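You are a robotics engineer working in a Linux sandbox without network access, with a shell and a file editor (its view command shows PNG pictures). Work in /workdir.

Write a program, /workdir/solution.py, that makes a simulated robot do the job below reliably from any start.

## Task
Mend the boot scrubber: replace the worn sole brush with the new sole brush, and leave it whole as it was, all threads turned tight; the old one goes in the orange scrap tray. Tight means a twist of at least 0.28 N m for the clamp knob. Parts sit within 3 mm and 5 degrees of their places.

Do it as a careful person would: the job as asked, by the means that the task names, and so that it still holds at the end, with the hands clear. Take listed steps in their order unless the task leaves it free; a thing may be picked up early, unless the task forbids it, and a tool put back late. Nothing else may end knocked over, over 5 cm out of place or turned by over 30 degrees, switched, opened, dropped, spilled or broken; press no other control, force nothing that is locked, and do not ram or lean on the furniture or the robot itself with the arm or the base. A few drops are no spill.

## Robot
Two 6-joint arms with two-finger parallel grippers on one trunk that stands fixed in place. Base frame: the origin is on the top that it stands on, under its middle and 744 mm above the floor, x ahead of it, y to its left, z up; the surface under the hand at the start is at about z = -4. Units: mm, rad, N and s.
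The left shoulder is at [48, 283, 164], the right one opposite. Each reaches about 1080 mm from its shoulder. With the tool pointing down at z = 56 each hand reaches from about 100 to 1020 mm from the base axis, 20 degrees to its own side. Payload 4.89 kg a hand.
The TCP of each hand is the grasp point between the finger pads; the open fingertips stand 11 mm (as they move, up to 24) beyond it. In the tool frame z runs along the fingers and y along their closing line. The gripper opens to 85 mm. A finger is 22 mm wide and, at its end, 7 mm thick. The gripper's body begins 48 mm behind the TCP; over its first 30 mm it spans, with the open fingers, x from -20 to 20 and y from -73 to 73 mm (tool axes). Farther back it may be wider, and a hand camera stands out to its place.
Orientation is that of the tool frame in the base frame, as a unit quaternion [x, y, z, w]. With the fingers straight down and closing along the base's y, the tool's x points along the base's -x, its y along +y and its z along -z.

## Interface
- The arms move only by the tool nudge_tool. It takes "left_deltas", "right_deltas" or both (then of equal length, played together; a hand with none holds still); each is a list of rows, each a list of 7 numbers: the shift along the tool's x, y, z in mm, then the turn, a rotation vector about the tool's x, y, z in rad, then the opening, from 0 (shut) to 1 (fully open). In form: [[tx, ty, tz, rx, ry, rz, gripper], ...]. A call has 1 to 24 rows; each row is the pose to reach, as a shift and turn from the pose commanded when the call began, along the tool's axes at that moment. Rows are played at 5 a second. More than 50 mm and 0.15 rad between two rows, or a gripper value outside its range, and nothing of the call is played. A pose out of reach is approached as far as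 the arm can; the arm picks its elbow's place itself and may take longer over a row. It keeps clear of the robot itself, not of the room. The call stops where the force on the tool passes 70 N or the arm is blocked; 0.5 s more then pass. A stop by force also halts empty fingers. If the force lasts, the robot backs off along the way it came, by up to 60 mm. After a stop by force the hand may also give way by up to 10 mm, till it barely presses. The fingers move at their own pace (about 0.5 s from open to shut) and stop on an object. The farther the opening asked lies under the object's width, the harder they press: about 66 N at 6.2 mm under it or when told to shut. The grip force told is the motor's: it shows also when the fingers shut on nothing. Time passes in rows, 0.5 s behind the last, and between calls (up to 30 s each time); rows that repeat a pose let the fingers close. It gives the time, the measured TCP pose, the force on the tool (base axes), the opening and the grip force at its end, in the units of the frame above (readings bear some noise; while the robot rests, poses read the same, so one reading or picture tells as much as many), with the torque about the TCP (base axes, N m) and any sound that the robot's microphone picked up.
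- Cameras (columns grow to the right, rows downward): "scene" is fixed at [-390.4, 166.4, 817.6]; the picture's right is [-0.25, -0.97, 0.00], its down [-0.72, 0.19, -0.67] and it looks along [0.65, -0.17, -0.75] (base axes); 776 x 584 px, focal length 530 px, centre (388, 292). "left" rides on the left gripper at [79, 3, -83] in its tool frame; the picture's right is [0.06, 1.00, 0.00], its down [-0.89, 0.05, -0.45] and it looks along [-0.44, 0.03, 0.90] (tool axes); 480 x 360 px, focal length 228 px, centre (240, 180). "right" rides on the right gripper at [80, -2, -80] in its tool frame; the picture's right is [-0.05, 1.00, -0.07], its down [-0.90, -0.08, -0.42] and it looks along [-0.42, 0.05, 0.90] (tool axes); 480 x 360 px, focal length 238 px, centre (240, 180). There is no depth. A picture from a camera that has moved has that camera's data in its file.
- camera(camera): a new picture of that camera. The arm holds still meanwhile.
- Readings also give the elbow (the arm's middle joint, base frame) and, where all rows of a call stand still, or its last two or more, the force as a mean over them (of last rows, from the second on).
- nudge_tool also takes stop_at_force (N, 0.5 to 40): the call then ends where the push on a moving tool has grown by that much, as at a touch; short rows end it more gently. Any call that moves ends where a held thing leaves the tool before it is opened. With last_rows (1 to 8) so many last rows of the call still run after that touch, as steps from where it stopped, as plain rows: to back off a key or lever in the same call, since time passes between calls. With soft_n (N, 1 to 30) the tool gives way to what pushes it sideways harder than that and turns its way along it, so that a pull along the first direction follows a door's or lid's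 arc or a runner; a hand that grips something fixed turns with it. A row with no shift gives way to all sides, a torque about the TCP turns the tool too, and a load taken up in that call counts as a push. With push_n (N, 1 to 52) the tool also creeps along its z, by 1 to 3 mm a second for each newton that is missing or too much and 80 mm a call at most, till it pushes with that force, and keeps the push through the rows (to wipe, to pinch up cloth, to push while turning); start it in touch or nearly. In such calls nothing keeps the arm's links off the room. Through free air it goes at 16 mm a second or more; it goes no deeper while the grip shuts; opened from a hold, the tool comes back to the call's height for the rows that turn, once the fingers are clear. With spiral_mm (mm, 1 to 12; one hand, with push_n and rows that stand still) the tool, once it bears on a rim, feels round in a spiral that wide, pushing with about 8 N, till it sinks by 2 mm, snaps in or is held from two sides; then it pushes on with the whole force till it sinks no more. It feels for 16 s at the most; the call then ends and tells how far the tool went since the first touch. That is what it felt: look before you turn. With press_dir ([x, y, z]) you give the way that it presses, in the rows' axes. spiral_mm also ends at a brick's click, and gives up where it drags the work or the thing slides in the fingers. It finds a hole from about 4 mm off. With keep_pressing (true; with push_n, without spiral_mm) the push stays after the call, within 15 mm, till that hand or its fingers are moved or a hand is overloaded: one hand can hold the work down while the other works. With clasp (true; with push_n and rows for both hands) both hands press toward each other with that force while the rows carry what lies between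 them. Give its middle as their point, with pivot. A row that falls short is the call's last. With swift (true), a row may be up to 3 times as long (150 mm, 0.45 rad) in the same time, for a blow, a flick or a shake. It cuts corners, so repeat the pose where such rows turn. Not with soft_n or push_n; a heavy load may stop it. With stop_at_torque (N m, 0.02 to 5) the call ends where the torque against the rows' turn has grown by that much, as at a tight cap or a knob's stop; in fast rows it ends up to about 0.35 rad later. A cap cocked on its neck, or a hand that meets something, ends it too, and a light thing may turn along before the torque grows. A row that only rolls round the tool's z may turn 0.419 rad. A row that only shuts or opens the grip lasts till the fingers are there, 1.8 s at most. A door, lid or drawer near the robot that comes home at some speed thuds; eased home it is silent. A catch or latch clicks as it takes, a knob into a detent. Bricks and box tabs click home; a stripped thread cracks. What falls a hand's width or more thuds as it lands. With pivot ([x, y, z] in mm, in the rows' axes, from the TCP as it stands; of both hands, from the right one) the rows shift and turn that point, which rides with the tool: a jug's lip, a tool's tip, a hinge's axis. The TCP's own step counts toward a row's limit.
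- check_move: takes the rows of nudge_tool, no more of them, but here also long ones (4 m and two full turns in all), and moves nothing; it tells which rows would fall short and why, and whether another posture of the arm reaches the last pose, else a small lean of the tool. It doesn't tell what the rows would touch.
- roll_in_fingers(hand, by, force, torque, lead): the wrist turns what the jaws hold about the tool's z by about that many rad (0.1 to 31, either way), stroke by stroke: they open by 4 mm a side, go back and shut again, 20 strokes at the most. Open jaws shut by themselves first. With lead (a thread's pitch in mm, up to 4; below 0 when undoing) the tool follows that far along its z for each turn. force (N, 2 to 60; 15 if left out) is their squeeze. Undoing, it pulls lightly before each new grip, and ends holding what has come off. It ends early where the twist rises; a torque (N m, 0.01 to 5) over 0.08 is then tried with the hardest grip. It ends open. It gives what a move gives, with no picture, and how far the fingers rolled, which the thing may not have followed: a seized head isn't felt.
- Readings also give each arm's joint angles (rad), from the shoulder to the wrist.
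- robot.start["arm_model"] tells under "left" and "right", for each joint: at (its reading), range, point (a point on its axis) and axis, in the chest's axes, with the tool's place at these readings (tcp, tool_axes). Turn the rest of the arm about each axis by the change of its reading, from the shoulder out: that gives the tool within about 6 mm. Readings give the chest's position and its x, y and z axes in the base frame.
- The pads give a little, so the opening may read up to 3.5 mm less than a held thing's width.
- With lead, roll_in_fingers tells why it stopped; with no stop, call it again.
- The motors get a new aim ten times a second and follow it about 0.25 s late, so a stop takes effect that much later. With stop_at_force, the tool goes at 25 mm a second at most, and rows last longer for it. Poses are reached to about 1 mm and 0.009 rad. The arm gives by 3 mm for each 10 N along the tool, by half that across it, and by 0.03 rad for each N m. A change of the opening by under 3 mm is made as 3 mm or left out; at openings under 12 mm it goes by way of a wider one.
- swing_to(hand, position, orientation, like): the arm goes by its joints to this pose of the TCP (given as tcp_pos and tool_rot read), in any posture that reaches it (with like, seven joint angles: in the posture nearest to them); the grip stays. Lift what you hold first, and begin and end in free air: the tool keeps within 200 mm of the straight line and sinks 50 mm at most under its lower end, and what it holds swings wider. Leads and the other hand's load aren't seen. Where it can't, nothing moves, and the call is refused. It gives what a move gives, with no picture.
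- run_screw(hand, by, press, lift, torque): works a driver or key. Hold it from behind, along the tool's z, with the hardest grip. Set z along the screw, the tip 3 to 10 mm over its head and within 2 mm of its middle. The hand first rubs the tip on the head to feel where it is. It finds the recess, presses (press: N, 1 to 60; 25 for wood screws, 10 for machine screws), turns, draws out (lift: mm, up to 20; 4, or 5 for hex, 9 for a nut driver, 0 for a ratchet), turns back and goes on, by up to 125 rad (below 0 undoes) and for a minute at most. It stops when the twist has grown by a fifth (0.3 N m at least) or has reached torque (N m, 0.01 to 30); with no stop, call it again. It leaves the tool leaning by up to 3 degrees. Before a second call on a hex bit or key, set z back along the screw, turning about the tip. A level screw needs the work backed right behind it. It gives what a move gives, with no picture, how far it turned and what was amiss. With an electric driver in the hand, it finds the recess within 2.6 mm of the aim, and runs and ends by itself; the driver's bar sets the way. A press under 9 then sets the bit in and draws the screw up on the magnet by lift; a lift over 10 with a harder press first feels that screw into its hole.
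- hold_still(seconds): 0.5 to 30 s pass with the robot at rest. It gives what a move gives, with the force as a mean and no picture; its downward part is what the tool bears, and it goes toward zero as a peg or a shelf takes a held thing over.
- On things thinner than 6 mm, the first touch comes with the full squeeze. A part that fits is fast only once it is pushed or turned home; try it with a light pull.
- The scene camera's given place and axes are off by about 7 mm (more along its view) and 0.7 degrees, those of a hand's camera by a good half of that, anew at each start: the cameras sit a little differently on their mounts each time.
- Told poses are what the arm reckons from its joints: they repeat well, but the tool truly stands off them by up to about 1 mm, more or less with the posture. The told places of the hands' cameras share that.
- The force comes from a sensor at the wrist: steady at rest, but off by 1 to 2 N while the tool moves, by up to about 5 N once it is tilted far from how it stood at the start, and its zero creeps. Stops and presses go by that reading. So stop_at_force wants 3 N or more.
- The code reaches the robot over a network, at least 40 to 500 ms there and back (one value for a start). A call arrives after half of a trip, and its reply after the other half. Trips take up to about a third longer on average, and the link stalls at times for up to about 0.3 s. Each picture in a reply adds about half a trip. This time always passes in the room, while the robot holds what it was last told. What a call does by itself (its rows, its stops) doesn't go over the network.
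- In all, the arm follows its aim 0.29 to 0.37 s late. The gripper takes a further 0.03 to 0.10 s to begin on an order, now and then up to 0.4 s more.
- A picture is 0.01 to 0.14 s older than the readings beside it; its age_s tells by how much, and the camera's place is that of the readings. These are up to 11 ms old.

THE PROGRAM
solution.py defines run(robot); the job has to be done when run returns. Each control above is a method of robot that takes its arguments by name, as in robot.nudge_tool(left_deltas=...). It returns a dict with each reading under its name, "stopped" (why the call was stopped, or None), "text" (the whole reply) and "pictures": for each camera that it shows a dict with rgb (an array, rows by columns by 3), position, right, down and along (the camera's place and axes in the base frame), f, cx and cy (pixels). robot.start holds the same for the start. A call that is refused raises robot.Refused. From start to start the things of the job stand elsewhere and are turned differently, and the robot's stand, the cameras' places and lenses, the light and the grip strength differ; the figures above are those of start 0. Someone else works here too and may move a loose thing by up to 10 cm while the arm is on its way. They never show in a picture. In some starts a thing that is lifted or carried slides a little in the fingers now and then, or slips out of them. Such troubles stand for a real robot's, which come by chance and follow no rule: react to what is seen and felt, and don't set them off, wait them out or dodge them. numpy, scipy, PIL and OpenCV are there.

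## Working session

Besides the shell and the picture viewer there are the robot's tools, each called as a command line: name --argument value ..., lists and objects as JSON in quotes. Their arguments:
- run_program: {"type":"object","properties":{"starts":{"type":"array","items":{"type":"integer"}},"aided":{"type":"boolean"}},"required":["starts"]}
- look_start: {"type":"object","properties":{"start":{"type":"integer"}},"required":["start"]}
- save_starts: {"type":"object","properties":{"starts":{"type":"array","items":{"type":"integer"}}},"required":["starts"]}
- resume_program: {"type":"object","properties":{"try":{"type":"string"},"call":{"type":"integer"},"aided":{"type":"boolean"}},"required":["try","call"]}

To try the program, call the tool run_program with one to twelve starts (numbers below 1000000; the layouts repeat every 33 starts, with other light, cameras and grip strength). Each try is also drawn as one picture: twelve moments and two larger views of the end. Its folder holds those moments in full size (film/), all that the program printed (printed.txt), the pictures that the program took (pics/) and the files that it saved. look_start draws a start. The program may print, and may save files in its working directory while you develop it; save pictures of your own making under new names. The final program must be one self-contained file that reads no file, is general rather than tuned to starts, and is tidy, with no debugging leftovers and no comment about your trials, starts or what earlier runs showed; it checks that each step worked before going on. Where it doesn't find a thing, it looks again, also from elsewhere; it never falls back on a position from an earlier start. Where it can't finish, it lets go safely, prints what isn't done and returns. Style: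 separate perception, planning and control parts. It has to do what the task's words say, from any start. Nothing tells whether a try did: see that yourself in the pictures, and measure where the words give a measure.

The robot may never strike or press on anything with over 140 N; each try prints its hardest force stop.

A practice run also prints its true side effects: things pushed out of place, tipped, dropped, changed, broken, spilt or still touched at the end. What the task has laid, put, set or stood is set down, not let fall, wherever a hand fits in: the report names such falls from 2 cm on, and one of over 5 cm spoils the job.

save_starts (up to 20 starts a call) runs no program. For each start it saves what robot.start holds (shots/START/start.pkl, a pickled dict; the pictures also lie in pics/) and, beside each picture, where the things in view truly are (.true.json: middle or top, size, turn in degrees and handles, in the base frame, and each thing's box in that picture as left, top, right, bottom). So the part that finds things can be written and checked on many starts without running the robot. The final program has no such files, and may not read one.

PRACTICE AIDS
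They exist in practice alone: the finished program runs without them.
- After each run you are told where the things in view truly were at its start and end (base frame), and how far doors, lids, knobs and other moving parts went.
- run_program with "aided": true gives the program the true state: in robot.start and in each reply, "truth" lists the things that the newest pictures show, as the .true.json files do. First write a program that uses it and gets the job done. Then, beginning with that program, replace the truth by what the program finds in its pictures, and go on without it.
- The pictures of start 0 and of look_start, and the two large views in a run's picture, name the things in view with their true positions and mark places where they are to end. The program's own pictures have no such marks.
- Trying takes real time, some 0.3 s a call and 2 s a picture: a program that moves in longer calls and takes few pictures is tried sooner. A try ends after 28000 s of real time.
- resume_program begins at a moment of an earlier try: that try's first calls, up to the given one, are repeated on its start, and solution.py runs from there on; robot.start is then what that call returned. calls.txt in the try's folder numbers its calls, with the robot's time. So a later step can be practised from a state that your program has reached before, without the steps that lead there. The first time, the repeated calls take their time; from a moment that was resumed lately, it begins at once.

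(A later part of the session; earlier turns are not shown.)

```bash
cd /workdir && cat src/c_perception.py src/c_search.py
```

```text
# =============================================================================
# Perception
# =============================================================================

# Each colour against the table's, as logarithms of brightness, red over green
# and green over blue: first the usual values, then how widely they vary.
COLOURS = {
    "table": ((-0.05, 0.0, 0.0), (0.22, 0.018, 0.018)),
    "steel": ((0.05, -0.042, -0.105), (0.24, 0.025, 0.038)),
    "grey": ((-0.85, -0.05, -0.1), (0.3, 0.04, 0.055)),
    "black": ((-1.6, 0.0, -0.03), (0.4, 0.05, 0.06)),
    "worn": ((-0.9, 0.03, 0.03), (0.25, 0.035, 0.045)),
    "green": ((-0.95, -0.22, -0.03), (0.3, 0.055, 0.04)),
    "orange": ((-0.4, 0.5, 0.48), (0.27, 0.11, 0.15)),
    "red": ((-1.5, 0.52, 0.08), (0.45, 0.2, 0.12)),
    "wood": ((-0.22, 0.13, 0.21), (0.28, 0.045, 0.06)),
    "paper": ((0.2, -0.028, -0.06), (0.2, 0.018, 0.028)),
}
COLOUR_INDEX = {name: index for index, name in enumerate(COLOURS)}
COLOUR_INDEX.update(bristle=COLOUR_INDEX["black"], robot=COLOUR_INDEX["black"], brass=COLOUR_INDEX["wood"])
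DARK = np.isin(list(COLOURS), ("grey", "black", "worn"))
KINSHIP = np.float32(np.maximum(np.eye(len(COLOURS)), 0.7 * np.outer(DARK, DARK)))
SHARPNESS = {"bristle": 0.03, "red": 0.03, "brass": 0.03, "robot": 0.0}
TONES = np.array([[1 / 3, 1 / 3, 1 / 3], [1, -1, 0], [0, 1, -1]], np.float32)


def colour_shares(image, table_colour):
    """For every colour, how likely each pixel is to show it.  The light can make one dark colour look like another."""
    smooth = cv2.GaussianBlur(image, (0, 0), 0.9)
    logs, burnt = np.log(smooth / table_colour + 0.06).astype(np.float32), smooth > 249
    odds = []
    for usual, spread in COLOURS.values():
        excess = logs - np.linalg.solve(TONES, np.float32(usual))
        excess = np.where(burnt, np.maximum.reduce(cv2.split(excess))[..., None], excess)
        misfit = cv2.transform(excess, TONES / np.float32(spread)[:, None])
        odds.append((1 + np.einsum("ijk,ijk->ij", misfit, misfit) / 6) ** -4.5 / np.float32(np.prod(spread)))
    *odds, paper = odds
    total = sum(odds) + 1.0
    # Paper is so like steel and the table that it must not take from their shares.
    return np.tensordot(KINSHIP, [*(odds / total), (paper + odds[COLOUR_INDEX["steel"]]) / (paper + total)], 1)


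def colours_of(solids):
    """The index of each solid's colour, followed by the table's."""
    return np.array([COLOUR_INDEX[solid.colour] for solid in solids] + [COLOUR_INDEX["table"]])


def blocked(eye, rays, spheres, reach=np.inf):
    """Which of the rays from the eye meet one of the spheres within the reach."""
    offsets = spheres[:, :3] - eye
    room = (offsets ** 2).sum(1) - spheres[:, 3] ** 2
    along = rays @ offsets[room > 0].T
    return ((along > np.sqrt(room[room > 0])) & (along < np.asarray(reach)[..., None])).any(-1)


def cast(solids, eye, rays):
    """How far each ray gets, and the index of the solid that it meets (-1 for none)."""
    entries = np.array([np.full(rays.shape[:-1], 1e9)] + [solid.entry(eye, rays) for solid in solids])
    return entries.min(0), entries.argmin(0) - 1


@dataclass(eq=False)
class Lens:
    """What has been learnt about a hand camera: the table's colour in it, and its error of place."""
    table_colour: np.ndarray = field(default_factory=lambda: np.full(3, 200.0))
    error: np.ndarray = field(default_factory=lambda: np.zeros(6))

    def learn_table(self, views):
        """Take the commonest bright tint on the ground before the robot for the table's."""
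        ground = grid(np.arange(80, 480, 6), np.arange(-400, 400, 6), 0)
        pixels = np.concatenate([view.read(view.blurred, view.project(ground))[view.sees(ground)] for view in views])
        pixels = pixels[(pixels.min(1) > 100) & (pixels.max(1) < 250)]
        if len(pixels) < 100:
            raise Trouble("a hand camera does not show the table")
        tints = np.log(pixels) @ TONES[1:].T
        counts, *bins = np.histogram2d(*tints.T, bins=100, range=[(-0.5, 0.5)] * 2)
        peak = np.unravel_index(ndimage.gaussian_filter(counts, 1).argmax(), counts.shape)
        commonest = [edges[index] + 0.005 for edges, index in zip(bins, peak)]
        self.table_colour = np.median(pixels[np.linalg.norm(tints - commonest, axis=1) < 0.025], 0)

    def exposed(self, pixels):
        """The table's colour at the exposure that these pixels have."""
        offsets = np.log((pixels + 1) / self.table_colour) @ TONES[1:].T
        table = (np.linalg.norm(offsets, axis=1) < 0.025) & (pixels.max(1) > 125)
        if table.mean() < 0.03:
            return self.table_colour
        return self.table_colour * np.percentile(pixels[table].mean(1), 55) / self.table_colour.mean()


class View:
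    """One picture of a hand camera, with the robot's own body masked out."""

    def __init__(self, picture, lens, tool, opening, body):
        axes = np.column_stack([picture[name] for name in ("right", "down", "along")])
        self.told = pose(picture["position"], Rotation.from_matrix(axes).as_matrix())
        self.focal, self.centre = picture["f"], np.array([picture["cx"], picture["cy"]]) - 0.5
        self.lens, self.tool, self.opening = lens, tool, opening
        self.image = np.asarray(picture["rgb"], np.float32)
        self.blurred = cv2.blur(self.image, (5, 5))
        rows, columns = self.image.shape[:2]
        rays = self.rays(np.stack(np.meshgrid(np.arange(1, columns, 3), np.arange(1, rows, 3)), -1))
        gripper = [replace(solid, half=solid.half + 2).placed(tool) for solid in gripper_solids(opening)]
        clear = ~blocked(self.eye, rays, body) & (cast(gripper, self.eye, rays)[1] < 0)
        self.clear = np.pad(cv2.resize(np.float32(clear), (columns, rows))[2:-2, 2:-2] > 0.9, 2)

    @cached_property
    def shares(self):
        return colour_shares(self.image, self.lens.exposed(self.blurred[::3, ::3][self.clear[::3, ::3]]))

    @property
    def camera(self):
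        return self.told @ pose(self.lens.error[:3], turn(self.lens.error[3:]))

    @property
    def eye(self):
        return self.camera[:3, 3]

    def project(self, points):
        local = apply(inverse(self.camera), points)
        return self.centre + self.focal * local[..., :2] / np.maximum(local[..., 2:], 1e-3)

    def rays(self, pixels):
        flat = (pixels - self.centre) / self.focal
        return unit(np.concatenate([flat, np.ones_like(flat[..., :1])], -1)) @ self.camera[:3, :3].T

    def read(self, layers, pixels, index=None):
        """The values at the nearest pixels of a map, or of the indexed ones among several."""
        columns = np.clip(pixels[..., 0] + 0.5, 0, self.clear.shape[1] - 1).astype(int)
        rows = np.clip(pixels[..., 1] + 0.5, 0, self.clear.shape[0] - 1).astype(int)
        return layers[rows, columns] if index is None else layers[index, rows, columns]

    def sees(self, points, solids=()):
        """Which points are in the picture, hidden neither by the robot nor by the solids."""
        offsets = points - self.eye
        free = cast(solids, self.eye, unit(offsets))[0] > np.linalg.norm(offsets, axis=-1) - 0.6
        return free & self.read(self.clear, self.project(points))


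class Outline:
    """The places in a view where a thing's colour should give way to another."""

    def __init__(self, view, thing, others, spacing=5.0):
        self.view, self.masked = view, thing.kind != "fingers"
        eye, own = view.eye, thing.solids()
        solids = own + [solid for other in others for solid in other.solids()]
        stride = spacing * np.linalg.norm(thing.frame[:3, 3] - eye) / view.focal
        edges = [solid.edges(eye, stride) for solid in own]
        points, ways = (np.concatenate(part) for part in zip(*edges))
        source = np.repeat(np.arange(len(own)), [len(edge[0]) for edge in edges])
        pixels = view.project(points)
        normals = unit(view.project(points + ways) - pixels)[:, ::-1] * [1, -1]
        reach, met = cast(solids, eye, view.rays(pixels + np.reshape([0, -0.7, 0.7], (3, 1, 1)) * normals))
        colours = colours_of(solids)
        sharpness = np.array([SHARPNESS.get(solid.colour, 1.0) for solid in own])[source]
        flipped = met[2] == source
        inner, outer = colours[source], colours[np.where(flipped, met[1], met[2])]
        keep = (flipped != (met[1] == source)) & (inner != outer) & (sharpness > 0)
        keep &= reach[0] > np.linalg.norm(points - eye, axis=1) - 0.6
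        self.points, self.normals = points[keep], np.where(flipped[:, None], -normals, normals)[keep]
        self.inner, self.outer, self.sharpness = inner[keep], outer[keep], sharpness[keep]

    def contrast(self, pixels, gap):
        """How well the colours to both sides of the pixels agree (up to 1), and where they can be seen."""
        view, inside, outside = self.view, pixels - gap * self.normals, pixels + gap * self.normals
        seen = view.read(view.clear, inside) & view.read(view.clear, outside) | (not self.masked)
        inner, outer = (view.read(view.shares, inside, colour) - view.read(view.shares, outside, colour)
                        for colour in (self.inner, self.outer))
        return (0.7 * inner - 0.3 * outer) * seen, seen

    def measure(self, reach):
        """How many pixels out along its normal each edge really lies, and how much that counts."""
        steps = np.arange(-reach - 2, reach + 2.1, 0.5)
        pixels = self.view.project(self.points) + steps[:, None, None] * self.normals
        along = self.normals[:, ::-1] * [1, -1]
        profile = sum(cv2.remap(self.view.image, np.float32(pixels + k * along), None, cv2.INTER_LINEAR)
                      for k in (-1.5, 0, 1.5)) / 3
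        slope = np.linalg.norm(ndimage.gaussian_filter1d(profile, 1.0, axis=0, order=1), axis=-1)
        contrast = np.maximum(self.contrast(pixels, 2.0)[0], 0)
        best = (contrast * np.sqrt(slope) * np.exp(-0.3 * (steps[:, None] / reach) ** 2))[4:-4].argmax(0) + 4
        window, each = best + np.arange(-3, 4)[:, None], np.arange(len(best))
        peak = np.maximum(slope[window, each] - 0.5 * slope[window, each].max(0), 1e-6)
        return (steps[window] * peak).sum(0) / peak.sum(0), np.clip(2.5 * contrast[best, each] - 0.25, 0, 1)


def support(views, thing, others):
    """The share of a thing's visible outline that the views bear out, and how many samples say so."""
    borne = seen = 0
    for view in views:
        outline = Outline(view, thing, others)
        if len(outline.points):
            telling = np.maximum(outline.sharpness, 0.3) * (1 - KINSHIP[outline.inner, outline.outer])
            visible = outline.contrast(view.project(outline.points), 2.0)[1] * telling
            borne, seen = borne + outline.measure(2)[1] @ visible, seen + visible.sum()
    return borne / max(seen, 1), seen


def merit(views, thing, others):
    """How strongly the views speak for a thing; not above zero if they don't."""
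    share, count = support(views, thing, others)
    return (share - 0.5) * count - 6


def coverage(views, thing, others):
    """How many more pixels have the colour that they should with the thing than without it."""
    own, rest = thing.solids(), [solid for other in others for solid in other.solids()]
    total = 0.0
    for view in views:
        corners = np.clip(view.project(thing.points(1e3)), 0, view.clear.shape[::-1])
        pixels = grid(*(np.arange(low, high, 3) for low, high in zip(corners.min(0), corners.max(0))), 0)[..., :2]
        (near, front), (far, behind) = (cast(solids, view.eye, view.rays(pixels)) for solids in (own, rest))
        gain = view.read(view.shares, pixels, colours_of(own)[front]) - view.read(view.shares, pixels, colours_of(rest)[behind])
        total += 9 * gain[(near < far) & view.read(view.clear, pixels)].sum()
    return total


@dataclass
class Freedom:
    """How far some things may be off, together: in shift, turn, size and stretch along y, about a pivot."""
    things: list
    pivot: np.ndarray
    shift: tuple
    spin: tuple
    size: float = 0.0
    stretch: float = 0.0

    def __post_init__(self):
        self.spread = np.array([*self.shift, *self.spin, self.size, self.stretch], float)
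        self.change = np.zeros(8)

    def motion(self, points):
        """How the points move for each of the eight ways, per unit of its spread."""
        axes, arms = self.pivot[:3, :3].T, points - self.pivot[:3, 3]
        return np.stack([*(axis + 0 * arms for axis in axes), *(np.cross(axis, arms) for axis in axes),
                         arms, np.outer(arms @ axes[1], axes[1])], -1) * self.spread

    def move(self, step):
        self.change += step
        shift, spin, (size, stretch) = np.split(step * self.spread, (3, 6))
        moved = self.pivot @ pose(shift, turn(spin))
        for thing in self.things:
            local = inverse(self.pivot) @ thing.frame
            thing.frame = moved @ shifted(local, local[:3, 3] * size)
            thing.scale, thing.stretch = thing.scale * (1 + size), thing.stretch + stretch
        self.pivot = moved


LENS_SPREAD = np.array([2.5, 2.5, 4.0, 0.006, 0.006, 0.006])


def refine(views, freedoms, others=(), reaches=(8, 5, 3, 2, 2), calibrate=False):
    """Move the things till their outlines lie on the edges in the views; if asked, correct the cameras too."""
    things = list(dict.fromkeys(thing for freedom in freedoms for thing in freedom.things))
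    scenery = things + [other for other in others if other not in things]
    lenses = list(dict.fromkeys(view.lens for view in views)) if calibrate else []
    for reach in reaches:
        known = np.concatenate([freedom.change for freedom in freedoms] + [lens.error / LENS_SPREAD for lens in lenses])
        rows, offsets, weights = [np.zeros((0, len(known)))], [[]], [[]]
        for view in views:
            fingers = [Thing("fingers", view.tool)] * (calibrate and view.opening > FULL_OPENING - 1)
            for thing in things + fingers:
                outline = Outline(view, thing, [other for other in scenery if other is not thing])
                if not len(outline.points):
                    continue
                local = apply(inverse(view.camera), outline.points)
                inward = -(outline.normals * local[:, :2]).sum(1) / local[:, 2]
                in_camera = view.focal / local[:, 2:] * np.column_stack([outline.normals, inward])
                in_base = in_camera @ view.camera[:3, :3].T
                rows.append(np.hstack(
                    [np.einsum("ni,nij->nj", in_base, f.motion(outline.points)) * (thing in f.things) for f in freedoms]
                    + [np.hstack([-in_camera, np.cross(in_camera, local)]) * LENS_SPREAD * (lens is view.lens) for lens in lenses]))
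                offset, weight = outline.measure(reach)
                offsets.append(offset)
                weights.append(weight * outline.sharpness)
        rows, offsets, weights = np.concatenate(rows), np.concatenate(offsets), np.concatenate(weights)
        step = np.zeros(len(known))
        for tolerance in np.geomspace(reach, reach / 4, 6):
            trust = weights / (1 + ((offsets - rows @ step) / tolerance) ** 2)
            step = np.linalg.solve(rows.T * trust @ rows + np.eye(len(known)), rows.T @ (trust * offsets) - known)
        for index, freedom in enumerate(freedoms):
            freedom.move(step[8 * index:8 * index + 8])
        for lens, part in zip(lenses, step[8 * len(freedoms):].reshape(-1, 6)):
            lens.error = lens.error + part * LENS_SPREAD


def sweep(views, thing, others, radius, step, yaws):
    """The best match among the thing's poses within the radius and at these turns."""
    steps = np.arange(-(radius // step), radius // step + 1) * step
    shifts = grid(steps, steps, 0).reshape(-1, 1, 3)
    best = (-np.inf, thing)
    for yaw in yaws:
        guess, scores = thing.turned(yaw), np.zeros(len(shifts))
        for view in views:
            outline = Outline(view, guess, others, spacing=7)
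            gap = max(2.0, 0.9 * step * view.focal / np.linalg.norm(guess.frame[:3, 3] - view.eye))
            contrast, seen = outline.contrast(view.project(outline.points + shifts), gap)
            scores += (contrast - 0.15 * seen).sum(1)
        scores = ndimage.gaussian_filter(scores.reshape(len(steps), -1), 0.6, mode="nearest").ravel()
        if scores.max() > best[0]:
            best = (scores.max(), guess.at(shifted(guess.frame, shifts[scores.argmax(), 0])))
    return best[1]


def fitted(views, thing, others, doubt=0, reaches=(10, 7, 5, 3, 2), rise=0, tilt=0):
    """A refitted copy of a thing, after its merit less the doubt.  It keeps its height and tilt unless these are left free."""
    guess, looks = replace(thing), LOOKS[thing.kind]
    pivot = flat_pose(*guess.middle[:2], guess.frame[2, 3], yaw_of(guess.frame))
    refine(views, [Freedom([guess], pivot, (20, 20, rise), (tilt, tilt, 0.2), looks.size, looks.stretch)], others, reaches)
    return merit(views, guess, others) - doubt, guess


def peaks_of(heat, points, count):
    peaks = (heat == ndimage.maximum_filter(heat, 7)) & (heat > max(0.01, 0.25 * heat.max()))
    return points[peaks][np.argsort(-heat[peaks])][:count]


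def lumps(views, looks, foot, others):
    """Points over the surroundings of a foot point where all views show a colour that no known thing accounts for."""
    steps = np.arange(-160, 161, 8)
    points = foot + np.stack([grid(steps, steps, z) for z in np.arange(8, 150, 8)], 2)
    colours = [COLOUR_INDEX[colour] for colour in looks.colours]
    solids = [solid for other in others for solid in other.solids()]
    akin = [replace(solid, half=solid.half + 4) for other in others for solid in other.solids()
            if other.kind in ("mast", "leaflet") or KINSHIP[COLOUR_INDEX[solid.colour], colours].any()]
    logs = np.zeros(points.shape[:-1])
    for view in views:
        telling = view.sees(points, solids) & (cast(akin, view.eye, unit(points - view.eye))[1] < 0)
        logs += np.log(np.where(telling, view.read(view.shares[colours].max(0), view.project(points)), 0.15) + 0.01)
    return peaks_of(ndimage.gaussian_filter(np.exp(logs / len(views)) - 0.15, looks.width / 12, mode="nearest"), points, 2)


class Ground:
    """A map of the table: where it is bare, and how far it reaches."""
    CELL = 5.0

    def __init__(self, views, height):
        self.height = height
        self.points = grid(np.arange(-350, 1000, self.CELL), np.arange(-950, 950, self.CELL), height)
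        plain = np.zeros(self.points.shape[:2], bool)
        for view in views:
            table = (view.shares[COLOUR_INDEX["table"]] > 0.7) & (view.blurred.min(-1) < 248) & view.clear
            plain |= view.read(ndimage.binary_erosion(table), view.project(self.points))
        patches, count = ndimage.label(ndimage.binary_opening(plain, iterations=2))
        ahead = (np.abs(self.points[..., 0] - 300) < 200) & (np.abs(self.points[..., 1]) < 350)
        self.bare = np.isin(patches, np.flatnonzero(np.bincount(patches[ahead], minlength=count + 1)[1:] > 100) + 1)
        self.fit_top()

    def fit_top(self):
        """Fit a rectangle round the bare parts; a wall is taken to stand at its far side."""
        if not self.bare.any():
            raise Trouble("the table was not found")
        hull = cv2.convexHull(np.float32(self.points[self.bare][:, :2]))[:, 0]
        sides = hull - np.roll(hull, 1, 0)
        yaws = np.radians(np.arange(-45, 45, 0.5))
        askew = wrapped(np.arctan2(sides[:, 1], sides[:, 0]) - yaws[:, None], np.pi / 2)
        axes = turn(Z * yaws[(np.exp(-(askew / 0.04) ** 2) @ np.linalg.norm(sides, axis=1)).argmax()])[:, :2]
        square = self.points @ axes
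        low, high = square[self.bare].min(0), square[self.bare].max(0)
        self.top = ((square >= low) & (square <= high)).all(-1)
        self.backward, self.wall = axes[:, 0], high[0]

    def cells(self, points):
        cells = np.rint((points[..., :2] - self.points[0, 0, :2]) / self.CELL).astype(np.int32)
        return tuple(np.moveaxis(np.clip(cells, 0, np.int32(self.bare.shape) - 1), -1, 0))

    def footprints(self, things):
        covered = np.zeros(self.bare.shape, np.uint8)
        for solid in (solid for thing in things for solid in thing.solids()):
            cv2.fillConvexPoly(covered, cv2.convexHull(np.column_stack(self.cells(solid.lattice(1e3))[::-1])), 1)
        return covered > 0

    def room(self, free):
        return ndimage.distance_transform_edt(free) * self.CELL

    def spots_coloured(self, views, colours, height, width, others):
        """Places on the table, best first, over which these colours show and no known thing explains them."""
        points = self.points[::2, ::2] + height * Z
        solids = [replace(solid, half=solid.half + 4) for other in others for solid in other.solids()]
        inside = ndimage.binary_dilation(self.top[::2, ::2], iterations=6)
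        shares, count = np.zeros((len(colours), *inside.shape)), np.full(inside.shape, 0.3)
        for view in views:
            valid = inside & view.sees(points)
            valid[valid] = cast(solids, view.eye, unit(points[valid] - view.eye))[1] < 0
            shares += [valid * view.read(view.shares, view.project(points), COLOUR_INDEX[colour]) for colour in colours]
            count += valid
        heat = ndimage.gaussian_filter(shares / count, (0, *[width / (2 * self.CELL)] * 2)).prod(0) ** (1 / len(colours))
        return peaks_of(heat, points - height * Z, 3)


@dataclass
class Looks:
    """How to tell a kind of thing from afar, how far its size is in doubt, and how it may have tipped over."""
    colours: tuple
    height: float
    width: float
    radius: float
    period: float
    turns: int
    size: float = 0.0
    stretch: float = 0.0
    tips: tuple = ()

    @property
    def yaws(self):
        return (np.arange(self.turns) / self.turns - 0.5) * self.period

    @property
    def step(self):
        return 2 + self.width / 7


LOOKS = {
    "leaflet": Looks(("steel", "steel", "green"), 130, 70, 220, 2 * np.pi, 48, 0.05),
    "scrubber": Looks(("black", "steel", "wood"), 60, 50, 110, 2 * np.pi, 36, 0.05),
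    "tray": Looks(("orange",), 20, 40, 90, np.pi, 18, 0.04, 0.05),
    "new brush": Looks(("red",), 25, 25, 70, np.pi, 18, tips=(1.7 * X, -1.7 * X, np.pi * X, 0.3 * Y, -0.3 * Y)),
    "worn brush": Looks(("black", "worn"), 20, 25, 70, np.pi, 18, tips=(1.7 * X, -1.7 * X, np.pi * X, 0.3 * Y, -0.3 * Y)),
    "frame": Looks(("steel",), 3, 40, 110, np.pi, 18, tips=(0.4 * X, -0.4 * X, 0.3 * Y, -0.3 * Y)),
    "side brush": Looks(("wood",), 40, 25, 45, 2 * np.pi, 30, tips=(0.7 * Y, *(np.pi / 2 * np.array([X, -X, Y, -Y, 2 * Y])))),
    "knob": Looks(("grey",), 18, 12, 25, np.pi / 3, 4, tips=(np.pi * X, *(turn(k * np.pi / 3 * Z) @ X * np.pi / 2 for k in range(6)))),
}

# How far a part can be shifted and turned from its seat while it is on the base.
PLAY = {
    "worn brush": ((0.5, 0.5, 0), (0, 0, 0.005)),
    "new brush": ((0.5, 0.5, 0), (0, 0, 0.005)),
    "frame": ((1, 1, 0), (0, 0, 0.01)),
    "side brush": ((1, 1, 0), (0, 0, 0.05)),
    "knob": ((0.3, 0.3, 2), (0, 0, 0.3)),
}
TABLE_HEIGHT = -4.0
```

```bash
cd /workdir && cat src/d_kinematics.py; cat dev/debug.py; cat dev/t30.py; cat dev/ed.py; cat dev/tq.sh dev/lg.sh dev/lc.sh
```

```text
# =============================================================================
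# Planning
# =============================================================================

def hand_spheres(opening):
    """The gripper and its camera as spheres (x, y, z, radius) in the tool frame."""
    tip, half = fingertip_reach(opening), opening / 2
    finger = [(x, half + 3.8, tip - 4, 3.9) for x in (-7, 7)]
    finger += [(x, half + 6.7, tip - back, 6.7) for x in (-4.5, 4.5) for back in (13, 24, 35)]
    finger += [(x, half + 8, tip - 47, 10) for x in (-10, 10)]
    finger += [(0, half + 23, tip - 54, 13), (0, 0.6 * half + 36, -54, 14), (0, 0.25 * half + 47, -72, 18),
               (0, 0.4 * half + 16, -62, 20)]
    body = [(0, 0, -75, 24), (0, 0, -100, 40), (0, 0, -130, 42), (55, 0, -115, 20), (84, -9, -92, 24), (84, 9, -92, 24)]
    return np.concatenate([finger, np.multiply(finger, (1, -1, 1, 1)), body])


def lowest_point(tool, opening):
    spheres = hand_spheres(opening)
    return (apply(tool, spheres[:, :3])[:, 2] - spheres[:, 3]).min()


def sphere_gaps(moving, still):
    """For each set of moving spheres, the least gap to the still ones."""
    distances = np.linalg.norm(moving[..., :, None, :3] - still[..., None, :, :3], axis=-1)
    return (distances - moving[..., :, None, 3] - still[..., None, :, 3]).min((-1, -2))


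class Kinematics:
    """One arm in its elbow-up posture.

    A posture is (heading, shoulder, elbow, wrist slope, lean, roll).  Between
    two postures with the tool upright, a straight line keeps it upright.
    """
    LIMIT_MARGIN = 0.11
    # Where the spheres of each piece end in the list of an arm's spheres.
    COLUMN, SHOULDER, UPPER_ARM, ELBOW, FOREARM, LINKS = 3, 6, 15, 18, 31, 38

    def __init__(self, model, chest):
        points = np.array(model["point"], float) + chest
        across = np.array(model["axis"][1], float)

        def in_plane(vector):
            return float(np.linalg.norm(vector - across * (vector @ across)))

        self.base = points[0]
        self.sign = np.sign(self.base[1])
        self.upper = in_plane(points[3] - points[1])
        self.fore = in_plane(points[4] - points[3])
        self.offset = abs((points[5] - points[0]) @ across)
        self.wrist = abs((points[6] - points[5]) @ np.array(model["axis"][5]))
        self.hand = abs((np.array(model["tcp"]) + chest - points[5]) @ np.array(model["axis"][6]))
        self.limits = np.array(model["range"], float)[[0, 1, 3, 4, 6]] + [self.LIMIT_MARGIN, -self.LIMIT_MARGIN]

    def _axes(self, heading):
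        zero = np.zeros_like(heading)
        return (np.stack([np.cos(heading), np.sin(heading), zero], -1),
                self.sign * np.stack([np.sin(heading), -np.cos(heading), zero], -1))

    def solve(self, tools):
        """Postures for an array of tool poses, and which of them are in reach."""
        tools = np.asarray(tools).reshape(-1, 4, 4)
        along = tools[:, :3, 2]
        centre = tools[:, :3, 3] - self.hand * along - self.base
        radius = np.maximum(np.hypot(centre[:, 0], centre[:, 1]), 1e-6)
        heading = wrapped(np.arctan2(centre[:, 1], centre[:, 0])
                          + self.sign * np.arcsin(np.minimum(self.offset / radius, 1)))
        ahead, inward = self._axes(heading)
        slope = np.arctan2((along * ahead).sum(1), -along[:, 2])
        lean = np.arcsin(np.clip((along * inward).sum(1), -1, 1))
        out = (centre * ahead).sum(1) - self.wrist * np.cos(slope)
        up = centre[:, 2] - self.wrist * np.sin(slope)
        cosine = (out ** 2 + up ** 2 - self.upper ** 2 - self.fore ** 2) / (2 * self.upper * self.fore)
        elbow = np.arccos(np.clip(cosine, -1, 1))
        shoulder = np.arctan2(out, up) - np.arctan2(self.fore * np.sin(elbow), self.upper + self.fore * np.cos(elbow))
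        link = ahead * np.cos(slope)[:, None] + Z * np.sin(slope)[:, None]
        roll = np.arctan2((link * tools[:, :3, 1]).sum(1), -(link * tools[:, :3, 0]).sum(1))
        joints = np.stack([heading, shoulder, elbow, shoulder + elbow + slope, roll], -1)
        reached = ((joints >= self.limits[:, 0]) & (joints <= self.limits[:, 1])).all(1)
        reached &= (radius > self.offset + 20) & (np.abs(lean) < 1.2) & (elbow > 0.3)
        return np.stack([heading, shoulder, elbow, slope, lean, roll], -1), reached

    def _chain(self, postures):
        heading, shoulder, elbow, slope, lean, roll = (a[:, None] for a in np.reshape(postures, (-1, 6)).T)
        ahead, inward = self._axes(heading[:, 0])
        knee = self.base + self.upper * (ahead * np.sin(shoulder) + Z * np.cos(shoulder))
        wrist = knee + self.fore * (ahead * np.sin(shoulder + elbow) + Z * np.cos(shoulder + elbow))
        link = ahead * np.cos(slope) + Z * np.sin(slope)
        centre = wrist + self.offset * inward + self.wrist * link
        along = (ahead * np.sin(slope) - Z * np.cos(slope)) * np.cos(lean) + inward * np.sin(lean)
        x_axis = -link * np.cos(roll) - np.cross(along, link) * np.sin(roll)
        tools = np.tile(np.eye(4), (len(ahead), 1, 1))
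        tools[:, :3] = np.stack([x_axis, np.cross(along, x_axis), along, centre + self.hand * along], -1)
        return inward, knee, wrist, centre, tools

    def tools(self, postures):
        return self._chain(postures)[-1]

    def swing(self, first, second, drawn_in):
        """Tool poses between two, with all joints moving at once or else with the base turning while the arm is drawn in."""
        ends = self.solve([first, second])[0]
        via = ends.mean(0)
        if drawn_in:
            near, far = np.argsort([np.linalg.norm(tool[:2, 3] - self.base[:2]) for tool in (first, second)])
            via = np.append(ends[far, 0], ends[near, 1:])
        postures = [ends[0]]
        for goal in (via, ends[1]):
            length = np.abs(goal - postures[-1]) @ [700, 500, 400, 300, 300, 150]
            postures += list(np.linspace(postures[-1], goal, int(length / 18) + 2)[1:])
        return list(self.tools(postures))

    @classmethod
    def with_berth(cls, spheres):
        """An arm's spheres with the extra room that the other arm has to leave round its upper arm and elbow."""
        index = np.arange(spheres.shape[-2])
        return spheres + np.outer((index >= cls.SHOULDER) & (index < cls.ELBOW), (0, 0, 0, 28))

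    def spheres(self, postures, carried):
        """For each posture the spheres of the links, followed by the carried ones (given in the tool frame)."""
        inward, knee, wrist, centre, tools = self._chain(postures)
        base, along = self.base + 0 * knee, tools[:, :3, 2]
        links = [(base - 130 * Z, base, 3, 72), (base + 50 * inward, base + 155 * inward, 3, 64),
                 (base + 138 * inward, knee + 138 * inward, 9, 54), (knee + 25 * inward, knee + 150 * inward, 3, 62),
                 (knee + 7 * inward, wrist + 7 * inward, 10, 43), (wrist - 13 * inward, wrist + 90 * inward, 3, 45),
                 (wrist + self.offset * inward, centre, 3, 47), (centre - 20 * along, centre + 85 * along, 4, 43)]
        balls = [np.concatenate([start + (end - start) * t, np.full((len(knee), 1), radius)], 1)
                 for start, end, count, radius in links for t in np.linspace(0, 1, count)]
        centres = np.einsum("pij,nj->pni", tools[:, :3, :3], carried[:, :3]) + tools[:, None, :3, 3]
        return np.hstack([np.stack(balls, 1), np.dstack([centres, np.tile(carried[:, 3], (len(tools), 1))])])





# ---- development aids (appended by dev/build.py only) ----
import pickle as _pk, time as _tm, traceback as _tb
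np.set_printoptions(precision=1, suppress=True, linewidth=200)
_LOG = []; _VIEWS = []; _S = {'n': 0, 'truth': [], 't': 0}
_NAME = {'base':'scrubber base','new brush':'new sole brush','worn brush':'worn sole brush','frame':'scraper frame','side brush':'side brush','knob':'clamp knob','tray':'scrap tray','leaflet':'scrubber leaflet'}
def _log(*a): _S.get('quiet') or _LOG.append(f"[{_S['n']} {_S['t']:.0f}s] " + ' '.join(str(x) for x in a))
_print = print
def print(*a): _log('PRINT', *a); _print(f"[{_S['n']}]", *a)
def _err(t):
    c = [x for x in _S['truth'] if x['name'] == _NAME.get(t.kind) and 'centre' in x]
    if not c: return f"{t.kind} at {t.middle} yaw {np.degrees(yaw_of(t.frame)):.1f} tilt {np.degrees(tilt_of(t.frame)):.1f}"
    x = min(c, key=lambda x: np.linalg.norm(x['centre'] - t.middle))
    return f"{t.kind} err {t.middle - x['centre']} yaw {np.degrees(wrapped(yaw_of(t.frame) - np.radians(x['yaw']), 2*np.pi/SYMMETRY.get(t.kind,1))):.1f} tilt {np.degrees(tilt_of(t.frame)):.1f}/{x.get('tilt')} true {x['centre']} {x['yaw']}"
def _wrap(cls, name, before=None, after=None):
    f = getattr(cls, name)
    def g(self, *a, **k):
        if before: before(self, *a, **k)
        t = _tm.process_time(); r = f(self, *a, **k); _S['dt'] = _tm.process_time() - t
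        if after: after(self, r, *a, **k)
        return r
    setattr(cls, name, g)
def _called(self, r, control, **k):
    _S['n'] += 1; _S['t'] = r.get('t', _S['t'])
    if control == 'camera':
        _S['truth'] = r.get('truth') or []; return
    for side in SIDES:
        if side + '_deltas' in k and control != 'check_move':
            rows = k[side + '_deltas']; o = {a: b for a, b in k.items() if 'deltas' not in a and a != 'press_dir'}
            extra = [l[:150] for l in r['text'].split('\n') if 'out of reach' in l or 'first touch' in l or 'ound' in l or 'heard' in l]
            _log('  .', side[0], len(rows), np.array(rows[-1][:3]), f"rz {rows[-1][5]:.2f} g {rows[-1][6]*85:.0f}", o or '', '->', r[side+'_tcp_pos'], 'F', r.get(side+'_mean force', r[side+'_force']), 'T', r[side+'_torque'], 'w', r[side+'_width'], r[side+'_grip_force'], (r['stopped'] or '')[:45], *extra)
_wrap(Link, 'call', after=_called)
_vi = View.__init__
def _view(self, picture, lens, tool, opening, body):
    _vi(self, picture, lens, tool, opening, body); self.n = _S['n']; _S['last'] = dict(n=_S['n'], picture={k: v for k, v in picture.items() if k != 'rgb'}, tool=tool, opening=opening, body=np.float32(body), error=lens.error.copy(), colour=lens.table_colour.copy(), truth=_S['truth'])
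View.__init__ = _view
def _looked(self, v, arm):
    d = _S['last']; d['side'] = arm.side; d['load'] = arm.part and (arm.load.kind, arm.load.frame, arm.load.scale)
    d['things'] = [(t.kind, t.frame, t.scale, t in self.scene.assembly, t.seat, t.stretch) for t in self.scene.things] if self.scene else []
    d['tools'] = [a.tool for a in self.arms]
    _VIEWS.append(d); _log('look', arm.side)
_wrap(Mender, 'look', after=_looked)
_wrap(Scene, 'track', after=lambda s, r, v, t, *a, **k: _log('track', r, _err(t), 'sup %.2f %.0f' % support(v, t, s.besides(t))))
_wrap(Scene, 'discover', after=lambda s, r, v, t, *a, **k: _log('discover', r, _err(t), 'sup %.2f %.0f' % support(v, t, s.besides(t)), '%.1fs' % _S['dt']))
_wrap(Scene, 'identify', after=lambda s, r, v, t, *a, **k: _log('identify', r, len(v), 'seated' * (t in s.assembly), _err(t), 'sup %.2f %.0f' % support(v, t, s.besides(t)), '%.1fs' % _S['dt']))
_wrap(Planner, 'stopovers', before=lambda *a: _S.update(quiet=True), after=lambda s, r, *a: (_S.update(quiet=False), _log('stopovers', len(r))))
_wrap(Planner, 'detour', after=lambda s, r, p, *a: _log('DETOUR', p.kind, r and 'left %.0f' % np.degrees(tilt_of(r.target)), '%.1fs' % _S['dt']))
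_wrap(Scene, 'track_assembly', after=lambda s, r, v, *a, **k: _log(' assembly', r, _err(s.base), 'len %.1f' % (290 * s.base.scale), 'sup %.2f %.0f' % support(v, s.base, s.besides(s.base))))
_wrap(Scene, 'track_held', after=lambda s, r, v, t: _log('held', _err(t).split('true')[0], *(('SLID', (r.middle - t.middle) @ v.tool[:3, :3], _err(r), 'sup %.2f %.0f' % support([v], r, s.things)) if r is not t else ())))
_wrap(Planner, 'transfer', after=lambda s, r, p, *a, **k: _log('PLAN', p.kind, r and (r.arm.side, r.grip.tool[:3, 3], 'cost %.0f' % r.grip.cost, 'to', r.target[:3, 3]), '%.1fs' % _S['dt']))
_wrap(Planner, 'journey', after=lambda s, r, arm, goal, *a, **k: _log(' journey', arm.side, goal[:3, 3], r and [[len(l) for l in x] for x in r], '%.1fs' % _S['dt']))
_run = run
def run(robot):
    try: _run(robot)
    except Exception: _print(_tb.format_exc()[-900:])
    finally:
        open('log.txt', 'w').write('\n'.join(_LOG) + '\n'); _pk.dump(_VIEWS, open('views.pkl', 'wb'))
"""Held-part tracking against truth for model variants."""
import sys; sys.path.insert(0,'/workdir/dev')
from data import *
globals().update(load_src()); import sol
np.set_printoptions(precision=1,suppress=True,linewidth=200)
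runs=[r.split('/')[-1] for r in sorted(glob.glob('/workdir/runs/0[23][4689]_*')) if os.path.exists(r+'/views.pkl') and r.split('/')[-1][:3] in('028','029','034','036')]
kind=sys.argv[1]
S=[s for r in runs for s in shots_of(r,lambda x:x['load'] and x['load'][0]==kind)]
def truth(s):
    c=[x for x in s.truth if KIND.get(x['name'])==kind and 'centre' in x]
    return c and min(c,key=lambda x:np.linalg.norm(x['centre']-s.load.middle))
S=[s for s in S if truth(s) and tilt_of(s.load.frame)<0.3]
def fit(s,mode):
    g=replace(s.load); v=s.view
    if mode=='none': return g
    if mode=='old': fr=Freedom([g],v.tool,(3,.5,4),(.01,.05,.01))
    else: fr=Freedom([g],flat_pose(*apply(v.tool,12*Z),yaw_of(v.tool)),(mode,.5,4),(.01,.05,.01))
    refine([v],[fr],s.things,(12,8,5,3,2)); return g
def stats(mode):
    E=[]
    for s in S:
        g=fit(s,mode); t=truth(s); E.append([*((g.middle-t['centre'])@flat_pose(0,0,0,yaw_of(g.frame if kind=='frame' else s.view.tool))[:3,:3]),np.degrees(tilt_of(g.frame))-t['tilt']])
    E=np.array(E); print('  ',mode,len(E),'med',np.median(E,0),'rms',np.sqrt((E**2).mean(0)),'p95',np.percentile(np.abs(E),95,axis=0),flush=True)
stats('none')
for low in (0,1.5,2.7) if kind=='frame' else (0,):
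    SHAPES['frame']=[box("steel", 65, (-70.2, -67), (3, 34))] + mirrored([box("steel", 68, (24.6, 70.2), (low, 3))], Y) + mirrored(
        [box("steel", (68, 128), 70.2, (low, 3)), box("steel", (125, 128), 61, (3, 23)),cylinder("black", STUD_X, 0, 4.3, (-0.05, 3.05))], X)
    print(low)
    for mode in ('old',0.8,0.3): stats(mode)
def sub(path, *pairs):
    p='/workdir/src/'+path if not path.startswith('/') else path; s=open(p).read()
    for a,b in zip(pairs[::2],pairs[1::2]):
        assert s.count(a)==1,(path,s.count(a),a[:80]); s=s.replace(a,b)
    open(p,'w').write(s)
def between(path,a,b,new):
    """replace from the start of a up to (not including) b (None: end of file)"""
    p='/workdir/src/'+path; s=open(p).read(); assert s.count(a)==1,(path,s.count(a),a)
    i=s.index(a); j=len(s) if b is None else s.index(b,i+1); open(p,'w').write(s[:i]+new+s[j:])
#!/bin/bash
for r in "$@"; do echo -n "${r##*/}:"; grep -a "stop_at_torque" $r/log.txt | awk '{match($0,/T \[[^]]*\]/); t=substr($0,RSTART+3,RLENGTH-4); split(t,a,", "); if($0~/torque.: 0.15/){n++; if($0~/stopped/){printf " |%d S%s:",n,a[3]; n=0}} else if($0~/rz 0.07/) printf " %s", a[3]}'; echo; done
#!/bin/bash
# lg.sh RUN_start [from [to]] : no range = only non-motion lines
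f=/workdir/runs/$1/log.txt
if [ -z "$2" ]; then grep -v '\]   \. \| look \| journey' $f | sed 's/ true \[[^]]*\] [-0-9.]*//; s/tilt 0.0\/0 //' | cut -c1-200
else awk -v a=$2 -v b=${3:-99999} '{n=substr($1,2)+0; if(n>=a&&n<=b)print}' $f | sed 's/ true \[[^]]*\] [-0-9.]*//; s/tilt 0.0\/0 //; s/, / /g; s/stop_at_//' | cut -c1-230; fi
#!/bin/bash
# compact log
/workdir/dev/lg.sh "$@" | sed -E 's/ +/ /g; s/\[ ?-?0\. -?0\. -?0\. ?\] //; s/rz -?0.00 //; s/ \. / /; s/\[ /[/g; s/ \]/]/g; s/\{.//; s/.: / /g; s/\}//' | cut -c1-170
```

```bash
cd /workdir && diff -r src src_036 && echo same; ls runs | tail -15; cat dev/ins.py; python3 dev/ins.py runs/036_* | cut -c1-220 | head -70
```

```text
same
035_start1
035_start2
035_start5
036_start102
036_start103
036_start106
036_start109
036_start113
036_start118
036_start121
036_start125
036_start128
036_start23
036_start30
036_start99
"""Per insertion: kind, errors before it, spirals used."""
import re,sys,collections
S=collections.defaultdict(list)
for r in sys.argv[1:]:
    L=open(r+'/log.txt').read().split('\n')
    for i,l in enumerate(L):
        if 'track True base' in l or 'track False base' in l:
            h=next(x for x in L[i::-1] if '] held' in x); kind=re.search(r'held (.*?) (err|at)',h)[1]
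            seq=[]
            for x in L[i+1:]:
                if '] look' in x or 'PRINT' in x: break
                if 'spiral' in x: seq.append(re.search(r'first touch: (\[.*?\])',x)[1] if 'first touch' in x else '?')
            fail='did not go' in x
            S[kind].append((len(seq),fail))
            if seq and kind!='knob': print(r[5:],l.split()[0],kind,'FAIL'*fail,'SLID'*('SLID' in h),' '.join(seq))
for k,v in S.items(): print(k,len(v),collections.Counter(v))
036_start102 [186 new brush   [1.7, 2.9, -7.7]
036_start103 [232 frame FAIL  [-0.3, -0.1, -9.1] [-2.0, -6.1, -31.0] [-1.2, -2.7, -15.1]
036_start103 [292 frame  SLID [0.9, -2.1, -81.0]
036_start113 [256 side brush   [0.6, -1.9, 0.0]
036_start118 [206 frame   [-0.6, -1.1, -0.5]
036_start121 [200 new brush FAIL  [-0.1, 5.2, -10.0] [-3.4, 3.5, 0.6]
036_start125 [240 side brush   [-0.5, 0.0, -20.3]
036_start128 [201 frame  SLID [2.2, -7.2, -75.4]
036_start128 [247 side brush   [-0.4, 0.1, -22.5]
036_start99 [214 new brush FAIL  [-0.1, 0.2, -8.2] [-0.7, 0.5, -1.1]
new brush 14 Counter({(0, False): 11, (2, True): 2, (1, False): 1})
frame 13 Counter({(0, False): 9, (1, False): 3, (3, True): 1})
side brush 24 Counter({(0, False): 21, (1, False): 3})
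knob 25 Counter({(0, False): 17, (1, False): 8})
```

```bash
cd /workdir && dev/lc.sh 036_start99 212 226; echo; dev/lc.sh 036_start121 198 212; echo; dev/lc.sh 036_start102 184 196
```

```text
[212 482s] l 21 [-175.4 -39. 160.3] rz -2.62 g 0 -> [299.2 71.7 240.5] F [0.3 0.4 -1.1] T [-0.05 0.05 0.0] w 55.2 52.0 
[213 485s] l 9 [51.3 48.7 105.7] rz -0.88 g 0 -> [250.2 23.0 133.3] F [0.0 0.1 -1.1] T [-0.03 0.0 0.02] w 55.2 51.5 
[214 485s] look left
[214 485s] held new brush err [0.8 -0.2 -1.2] yaw -0.1 tilt 0.3/1 
[214 485s] assembly None base err [0. 0.6 -0.] yaw -0.3 len 305.9 sup 0.50 144
[214 485s] track True base err [0. 0.6 -0.] yaw -0.3 sup 0.50 144
[215 488s] l 3 [-17.5 -1.4 73.1] g 0 -> [252.0 23.0 58.5] F [0.1 0.5 -1.6] T [-0.07 -0.01 0.02] w 55.2 51.2 
[216 490s] l 8 [-3.7 0. 14.5] g 0 force 7.5 -> [253.0 22.5 47.6] F [0.0 0.1 -0.4] T [-0.04 0.01 0.01] w 55.2 50.7 stopped in row 8 (left hand the force on th
[217 494s] l 2 g 0 push_n 9.5 'spiral_mm 6 -> [252.6 22.9 39.6] F [-0.45 0.68 4.64] T [-0.14 0.01 -0.02] w 55.2 50.9 stopped in row 2 (left hand it sank and bea the left 
[218 495s] l 8 [-5. 0.1 13.8] g 0 force 7.5 -> [252.7 23.0 39.6] F [0.3 -0.6 -0.3] T [-0.07 -0.07 -0.01] w 55.2 51.3 stopped in row 3 (left hand the force on th
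[219 513s] l 2 g 0 push_n 9.5 'spiral_mm 6 -> [252.0 23.5 38.3] F [0.98 0.32 5.76] T [-0.2 0.28 -0.59] w 55.2 52.1 the left tool went since the first touc [-0.7 0.5 -1.1]
[219 513s] PRINT Trying agai the new brush did not go into its place.
[220 518s] l 21 [37. -0.3 -94.1] g 0 force 30 -> [249.1 26.1 136.5] F [0.2 0.1 -1.7] T [-0.02 0.03 -0.02] w 55.2 50.9 
[221 519s] l 6 [10.6 -0.1 -26.9] g 0 force 30 -> [249.1 25.1 165.5] F [-0.2 0.2 -1.4] T [-0.02 -0.02 0.01] w 55.2 51.7 
[221 519s] journey left [177.5 -154.3 120.2] [[1] [2 127 2] [2 87 1]] 1.1s
[222 526s] r 21 [497.8 303.8 -0.] rz 2.67 g 85 -> [146.3 -710.7 393.0] F [0.2 -0.9 0.2] T [0.13 0.03 -0.01] w 85.3 0.0 
[223 528s] r 5 [137.3 -78.4 0.] rz 0.53 g 85 -> [-11.7 -715.3 393.0] F [0.2 -1.0 1.0] T [0.13 0.03 0.0] w 85.3 0.0 
[224 532s] l 21 [62.5 157.4 53.4] rz 2.35 g 0 -> [158.4 -124.2 136.8] F [0.2 0.7 -1.3] T [-0.12 0.03 0.02] w 55.2 51.4 
[225 534s] l 7 [-28.6 -23.3 17.5] rz 0.75 g 0 -> [178.2 -152.9 115.4] F [0.0 0.7 -1.6] T [-0.08 0.0 0.02] w 55.2 50.8 
[226 534s] look left
[226 534s] held new brush err [-0.4 1.4 5.] yaw -0.6 tilt 0.7/5 SLID [-3.2 0. 6.3] new brush err [0.4 0.1 -1.9] yaw -0.2 tilt 4.1/5 sup 0.90 94

[198 468s] look right
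[198 468s] held new brush err [0.6 -0.2 -1.3] yaw -0.0 tilt 0.1/0 
[198 468s] journey right [228.2 -134.2 135.6] [[1] [1] [1 67 11]] 0.3s
[199 473s] r 16 [67.6 208.5 5.6] rz 1.41 g 0 -> [228.9 -134.2 135.2] F [-1.1 -0.3 -0.7] T [0.0 -0.2 -0.04] w 49.2 57.4 
[200 473s] look right
[200 473s] held new brush err [0.1 -0. -1.4] yaw -0.4 tilt 0.1/0 
[200 473s] assembly None base err [0.7 0. -1.1] yaw -0.4 len 274.0 sup 0.57 196
[200 473s] track True base err [0.7 0. -1.1] yaw -0.4 sup 0.57 196
[201 475s] r 3 [-18.8 -0.4 73.6] g 0 -> [228.5 -134.0 59.1] F [-1.1 -0.1 -0.7] T [0.0 -0.2 -0.05] w 49.2 57.2 
[202 477s] r 8 [-3.7 0. 14.5] g 0 force 7.5 -> [228.5 -135.2 52.5] F [-1.2 0.0 -1.5] T [0.01 -0.19 -0.04] w 49.2 57.2 stopped in row 6 (right hand the force on t
[203 485s] r 2 g 0 push_n 9.5 'spiral_mm 6 -> [228.8 -130.0 41.5] F [-1.57 -0.37 5.96] T [-0.52 0.09 -0.08] w 49.2 57.3 stopped in row 2 (right hand it sank and be the ri
[204 486s] r 7 [-3.6 -0.3 13.5] g 0 force 7.5 -> [229.0 -130.0 41.5] F [-0.9 0.9 -0.1] T [-0.02 -0.18 -0.05] w 49.2 57.7 stopped in row 3 (right hand the force on t
[205 504s] r 2 g 0 push_n 9.5 'spiral_mm 6 -> [225.7 -126.5 42.4] F [-2.33 0.45 6.81] T [-0.21 -0.07 0.0] w 49.2 57.4 the right tool went since the first touc [-3.4 3.5 0
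[205 504s] PRINT Trying agai the new brush did not go into its place.
[206 509s] r 21 [30.6 5.2 -100.3] g 0 force 30 -> [224.4 -127.2 145.8] F [-1.4 -0.5 -1.1] T [0.07 -0.23 -0.08] w 49.2 56.9 
[207 511s] r 5 [7.3 1.2 -23.9] g 0 force 30 -> [224.2 -127.9 170.8] F [-1.1 -0.4 -1.7] T [0.07 -0.17 -0.06] w 49.2 56.9 
[207 511s] journey right [150.2 100. 124.2] [[1] [1] [2 73 5]] 0.2s
[208 512s] l 1 [-1.3 -1.2 -0.9] g 43 -> [-139.9 643.5 400.1] F [-0.1 0.4 -0.9] T [-0.07 0.0 -0.03] w 43.5 0.1 
[209 516s] r 15 [204.7 -74.3 109.1] rz -1.49 g 0 -> [148.6 99.3 124.7] F [-0.5 0.3 -0.1] T [-0.03 -0.13 0.0] w 49.2 56.8 
[210 516s] look right
[210 516s] held new brush err [-0.6 0.4 -4.] yaw -0.1 tilt 0.7/4 SLID [-0.7 0.2 -1.8] new brush err [0.5 0.6 -2.4] yaw -0.1 tilt 4.4/4 sup 0.82 130
[211 518s] r 2 [-13.4 -0.1 53.5] g 0 -> [148.9 99.8 69.4] F [-0.5 0.3 -0.1] T [-0.03 -0.12 0.0] w 49.2 57.6 
[212 519s] r 1 [0.4 0. -0.1] rz 0.01 g 0 -> [148.8 99.8 69.8] F [-0.3 0.1 -0.2] T [0.0 -0.11 -0.01] w 49.2 57.3 

[184 414s] l 21 [105.7 38.9 -1.3] rz -2.10 g 0 -> [142.6 -86.9 217.5] F [-0.2 0.0 -0.4] T [0.01 -0.02 0.04] w 54.7 54.8 
[185 417s] l 12 [-33.3 52. 80.7] rz -1.00 g 0 -> [154.6 -42.5 126.5] F [0.3 0.3 -0.3] T [-0.02 0.04 0.03] w 54.7 54.4 
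[186 417s] look left
[186 417s] held new brush err [0.6 1.7 -1.9] yaw -0.3 tilt 0.3/0 
[186 417s] assembly None base err [-0.5 -1.4 -0.8] yaw -0.3 len 306.5 sup 0.48 150
[186 417s] track True base err [-0.5 -1.4 -0.8] yaw -0.3 sup 0.48 150
[187 420s] l 3 [-18.9 0.6 71.7] g 0 -> [154.3 -41.1 52.1] F [-0.1 0.2 0.1] T [0.01 -0.02 0.05] w 54.7 54.0 
[188 421s] l 1 [-0.5 0. 1.9] g 0 force 9.5 -> [154.2 -41.3 50.5] F [0.0 0.6 0.1] T [-0.05 -0.01 0.05] w 54.7 54.2 
[189 423s] l 7 [-3.2 0. 12.6] g 0 force 7.5 -> [153.4 -41.9 40.4] F [-0.7 -0.4 6.3] T [-0.59 0.25 0.06] w 54.7 53.8 
[190 424s] l 1 [-0.6 0. 2.3] g 0 force 9.5 -> [153.8 -41.7 39.1] F [-0.5 1.2 10.0] T [-0.93 0.23 -0.05] w 54.7 54.7 
[191 425s] l 9 [-4. 0. 15.5] g 0 force 7.5 -> [154.1 -41.8 34.6] F [0.0 -0.3 1.9] T [-0.19 -0.03 0.06] w 54.7 54.1 stopped in row 6 (left hand the force on th
[192 434s] l 2 g 0 push_n 9.5 'spiral_mm 6 -> [155.7 -38.6 26.7] F [0.02 0.47 6.68] T [-0.21 0.02 0.01] w 54.7 54.5 stopped in row 2 (left hand it sank and bea the left t
[193 436s] l 4 [-1.4 -0. 7.6] g 0 force 7.5 -> [155.6 -39.0 26.7] F [-0.4 0.2 1.1] T [-0.12 -0.02 0.02] w 54.7 53.8 stopped in row 3 (left hand the force on th
[194 437s] l 2 g 62 -> [155.6 -39.0 26.7] F [-0.16 0.09 0.56] T [0.03 -0.01 0.04] w 62.0 0.1 
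[195 438s] l 4 [18.5 0. -98.3] g 62 -> [155.5 -38.6 127.3] F [-0.1 0.3 0.2] T [-0.04 -0.01 0.03] w 62.0 0.1 
[196 438s] look left
[196 438s] assembly None base err [0. 1.7 -0.8] yaw -0.3 len 306.5 sup 0.84 166
[196 438s] track True new brush err [-0.3 2. -2.4] yaw -0.6 sup 0.97 131
[196 438s] PLAN frame ('left' array([33.8 -72.4 33.3]) 'cost 96' 'to' array([154. -43.3 17.8])) 2.3s
[196 438s] journey left [494.5 242.9 158.2] [[1] [1] [2 69 2]] 0.0s
```

```bash
cd /workdir && python3 dev/ins.py runs/02[5789]_* runs/03[4]_* | grep -a "new brush" | cut -c1-200
```

```text
027_start0 [173 new brush   [-1.5, 1.6, -9.8]
027_start2 [182 new brush   [-1.0, 0.2, -13.6]
027_start8 [214 new brush   [-0.3, -1.5, -7.5]
028_start11 [181 new brush   [-0.7, -1.3, -7.0] [0.7, -1.1, -7.4]
028_start12 [174 new brush  SLID [-0.9, 0.5, -0.8]
028_start13 [175 new brush  SLID [0.0, 1.6, -7.1]
028_start14 [208 new brush   [-0.1, -2.5, -0.2]
028_start16 [169 new brush   [-0.9, 0.0, -13.4]
029_start20 [185 new brush   [1.1, -0.2, -14.1]
029_start22 [177 new brush FAIL  [-0.5, 1.8, -6.4] [-3.1, -4.0, -1.0]
029_start23 [184 new brush   [0.2, -0.6, -12.7]
029_start26 [178 new brush   [-0.2, 0.3, -5.1]
034_start23 [188 new brush   [0.6, 0.2, -13.4]
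034_start24 [190 new brush   [0.4, -1.3, -10.4]
new brush 41 Counter({(0, False): 27, (1, False): 12, (2, False): 1, (2, True): 1})
```

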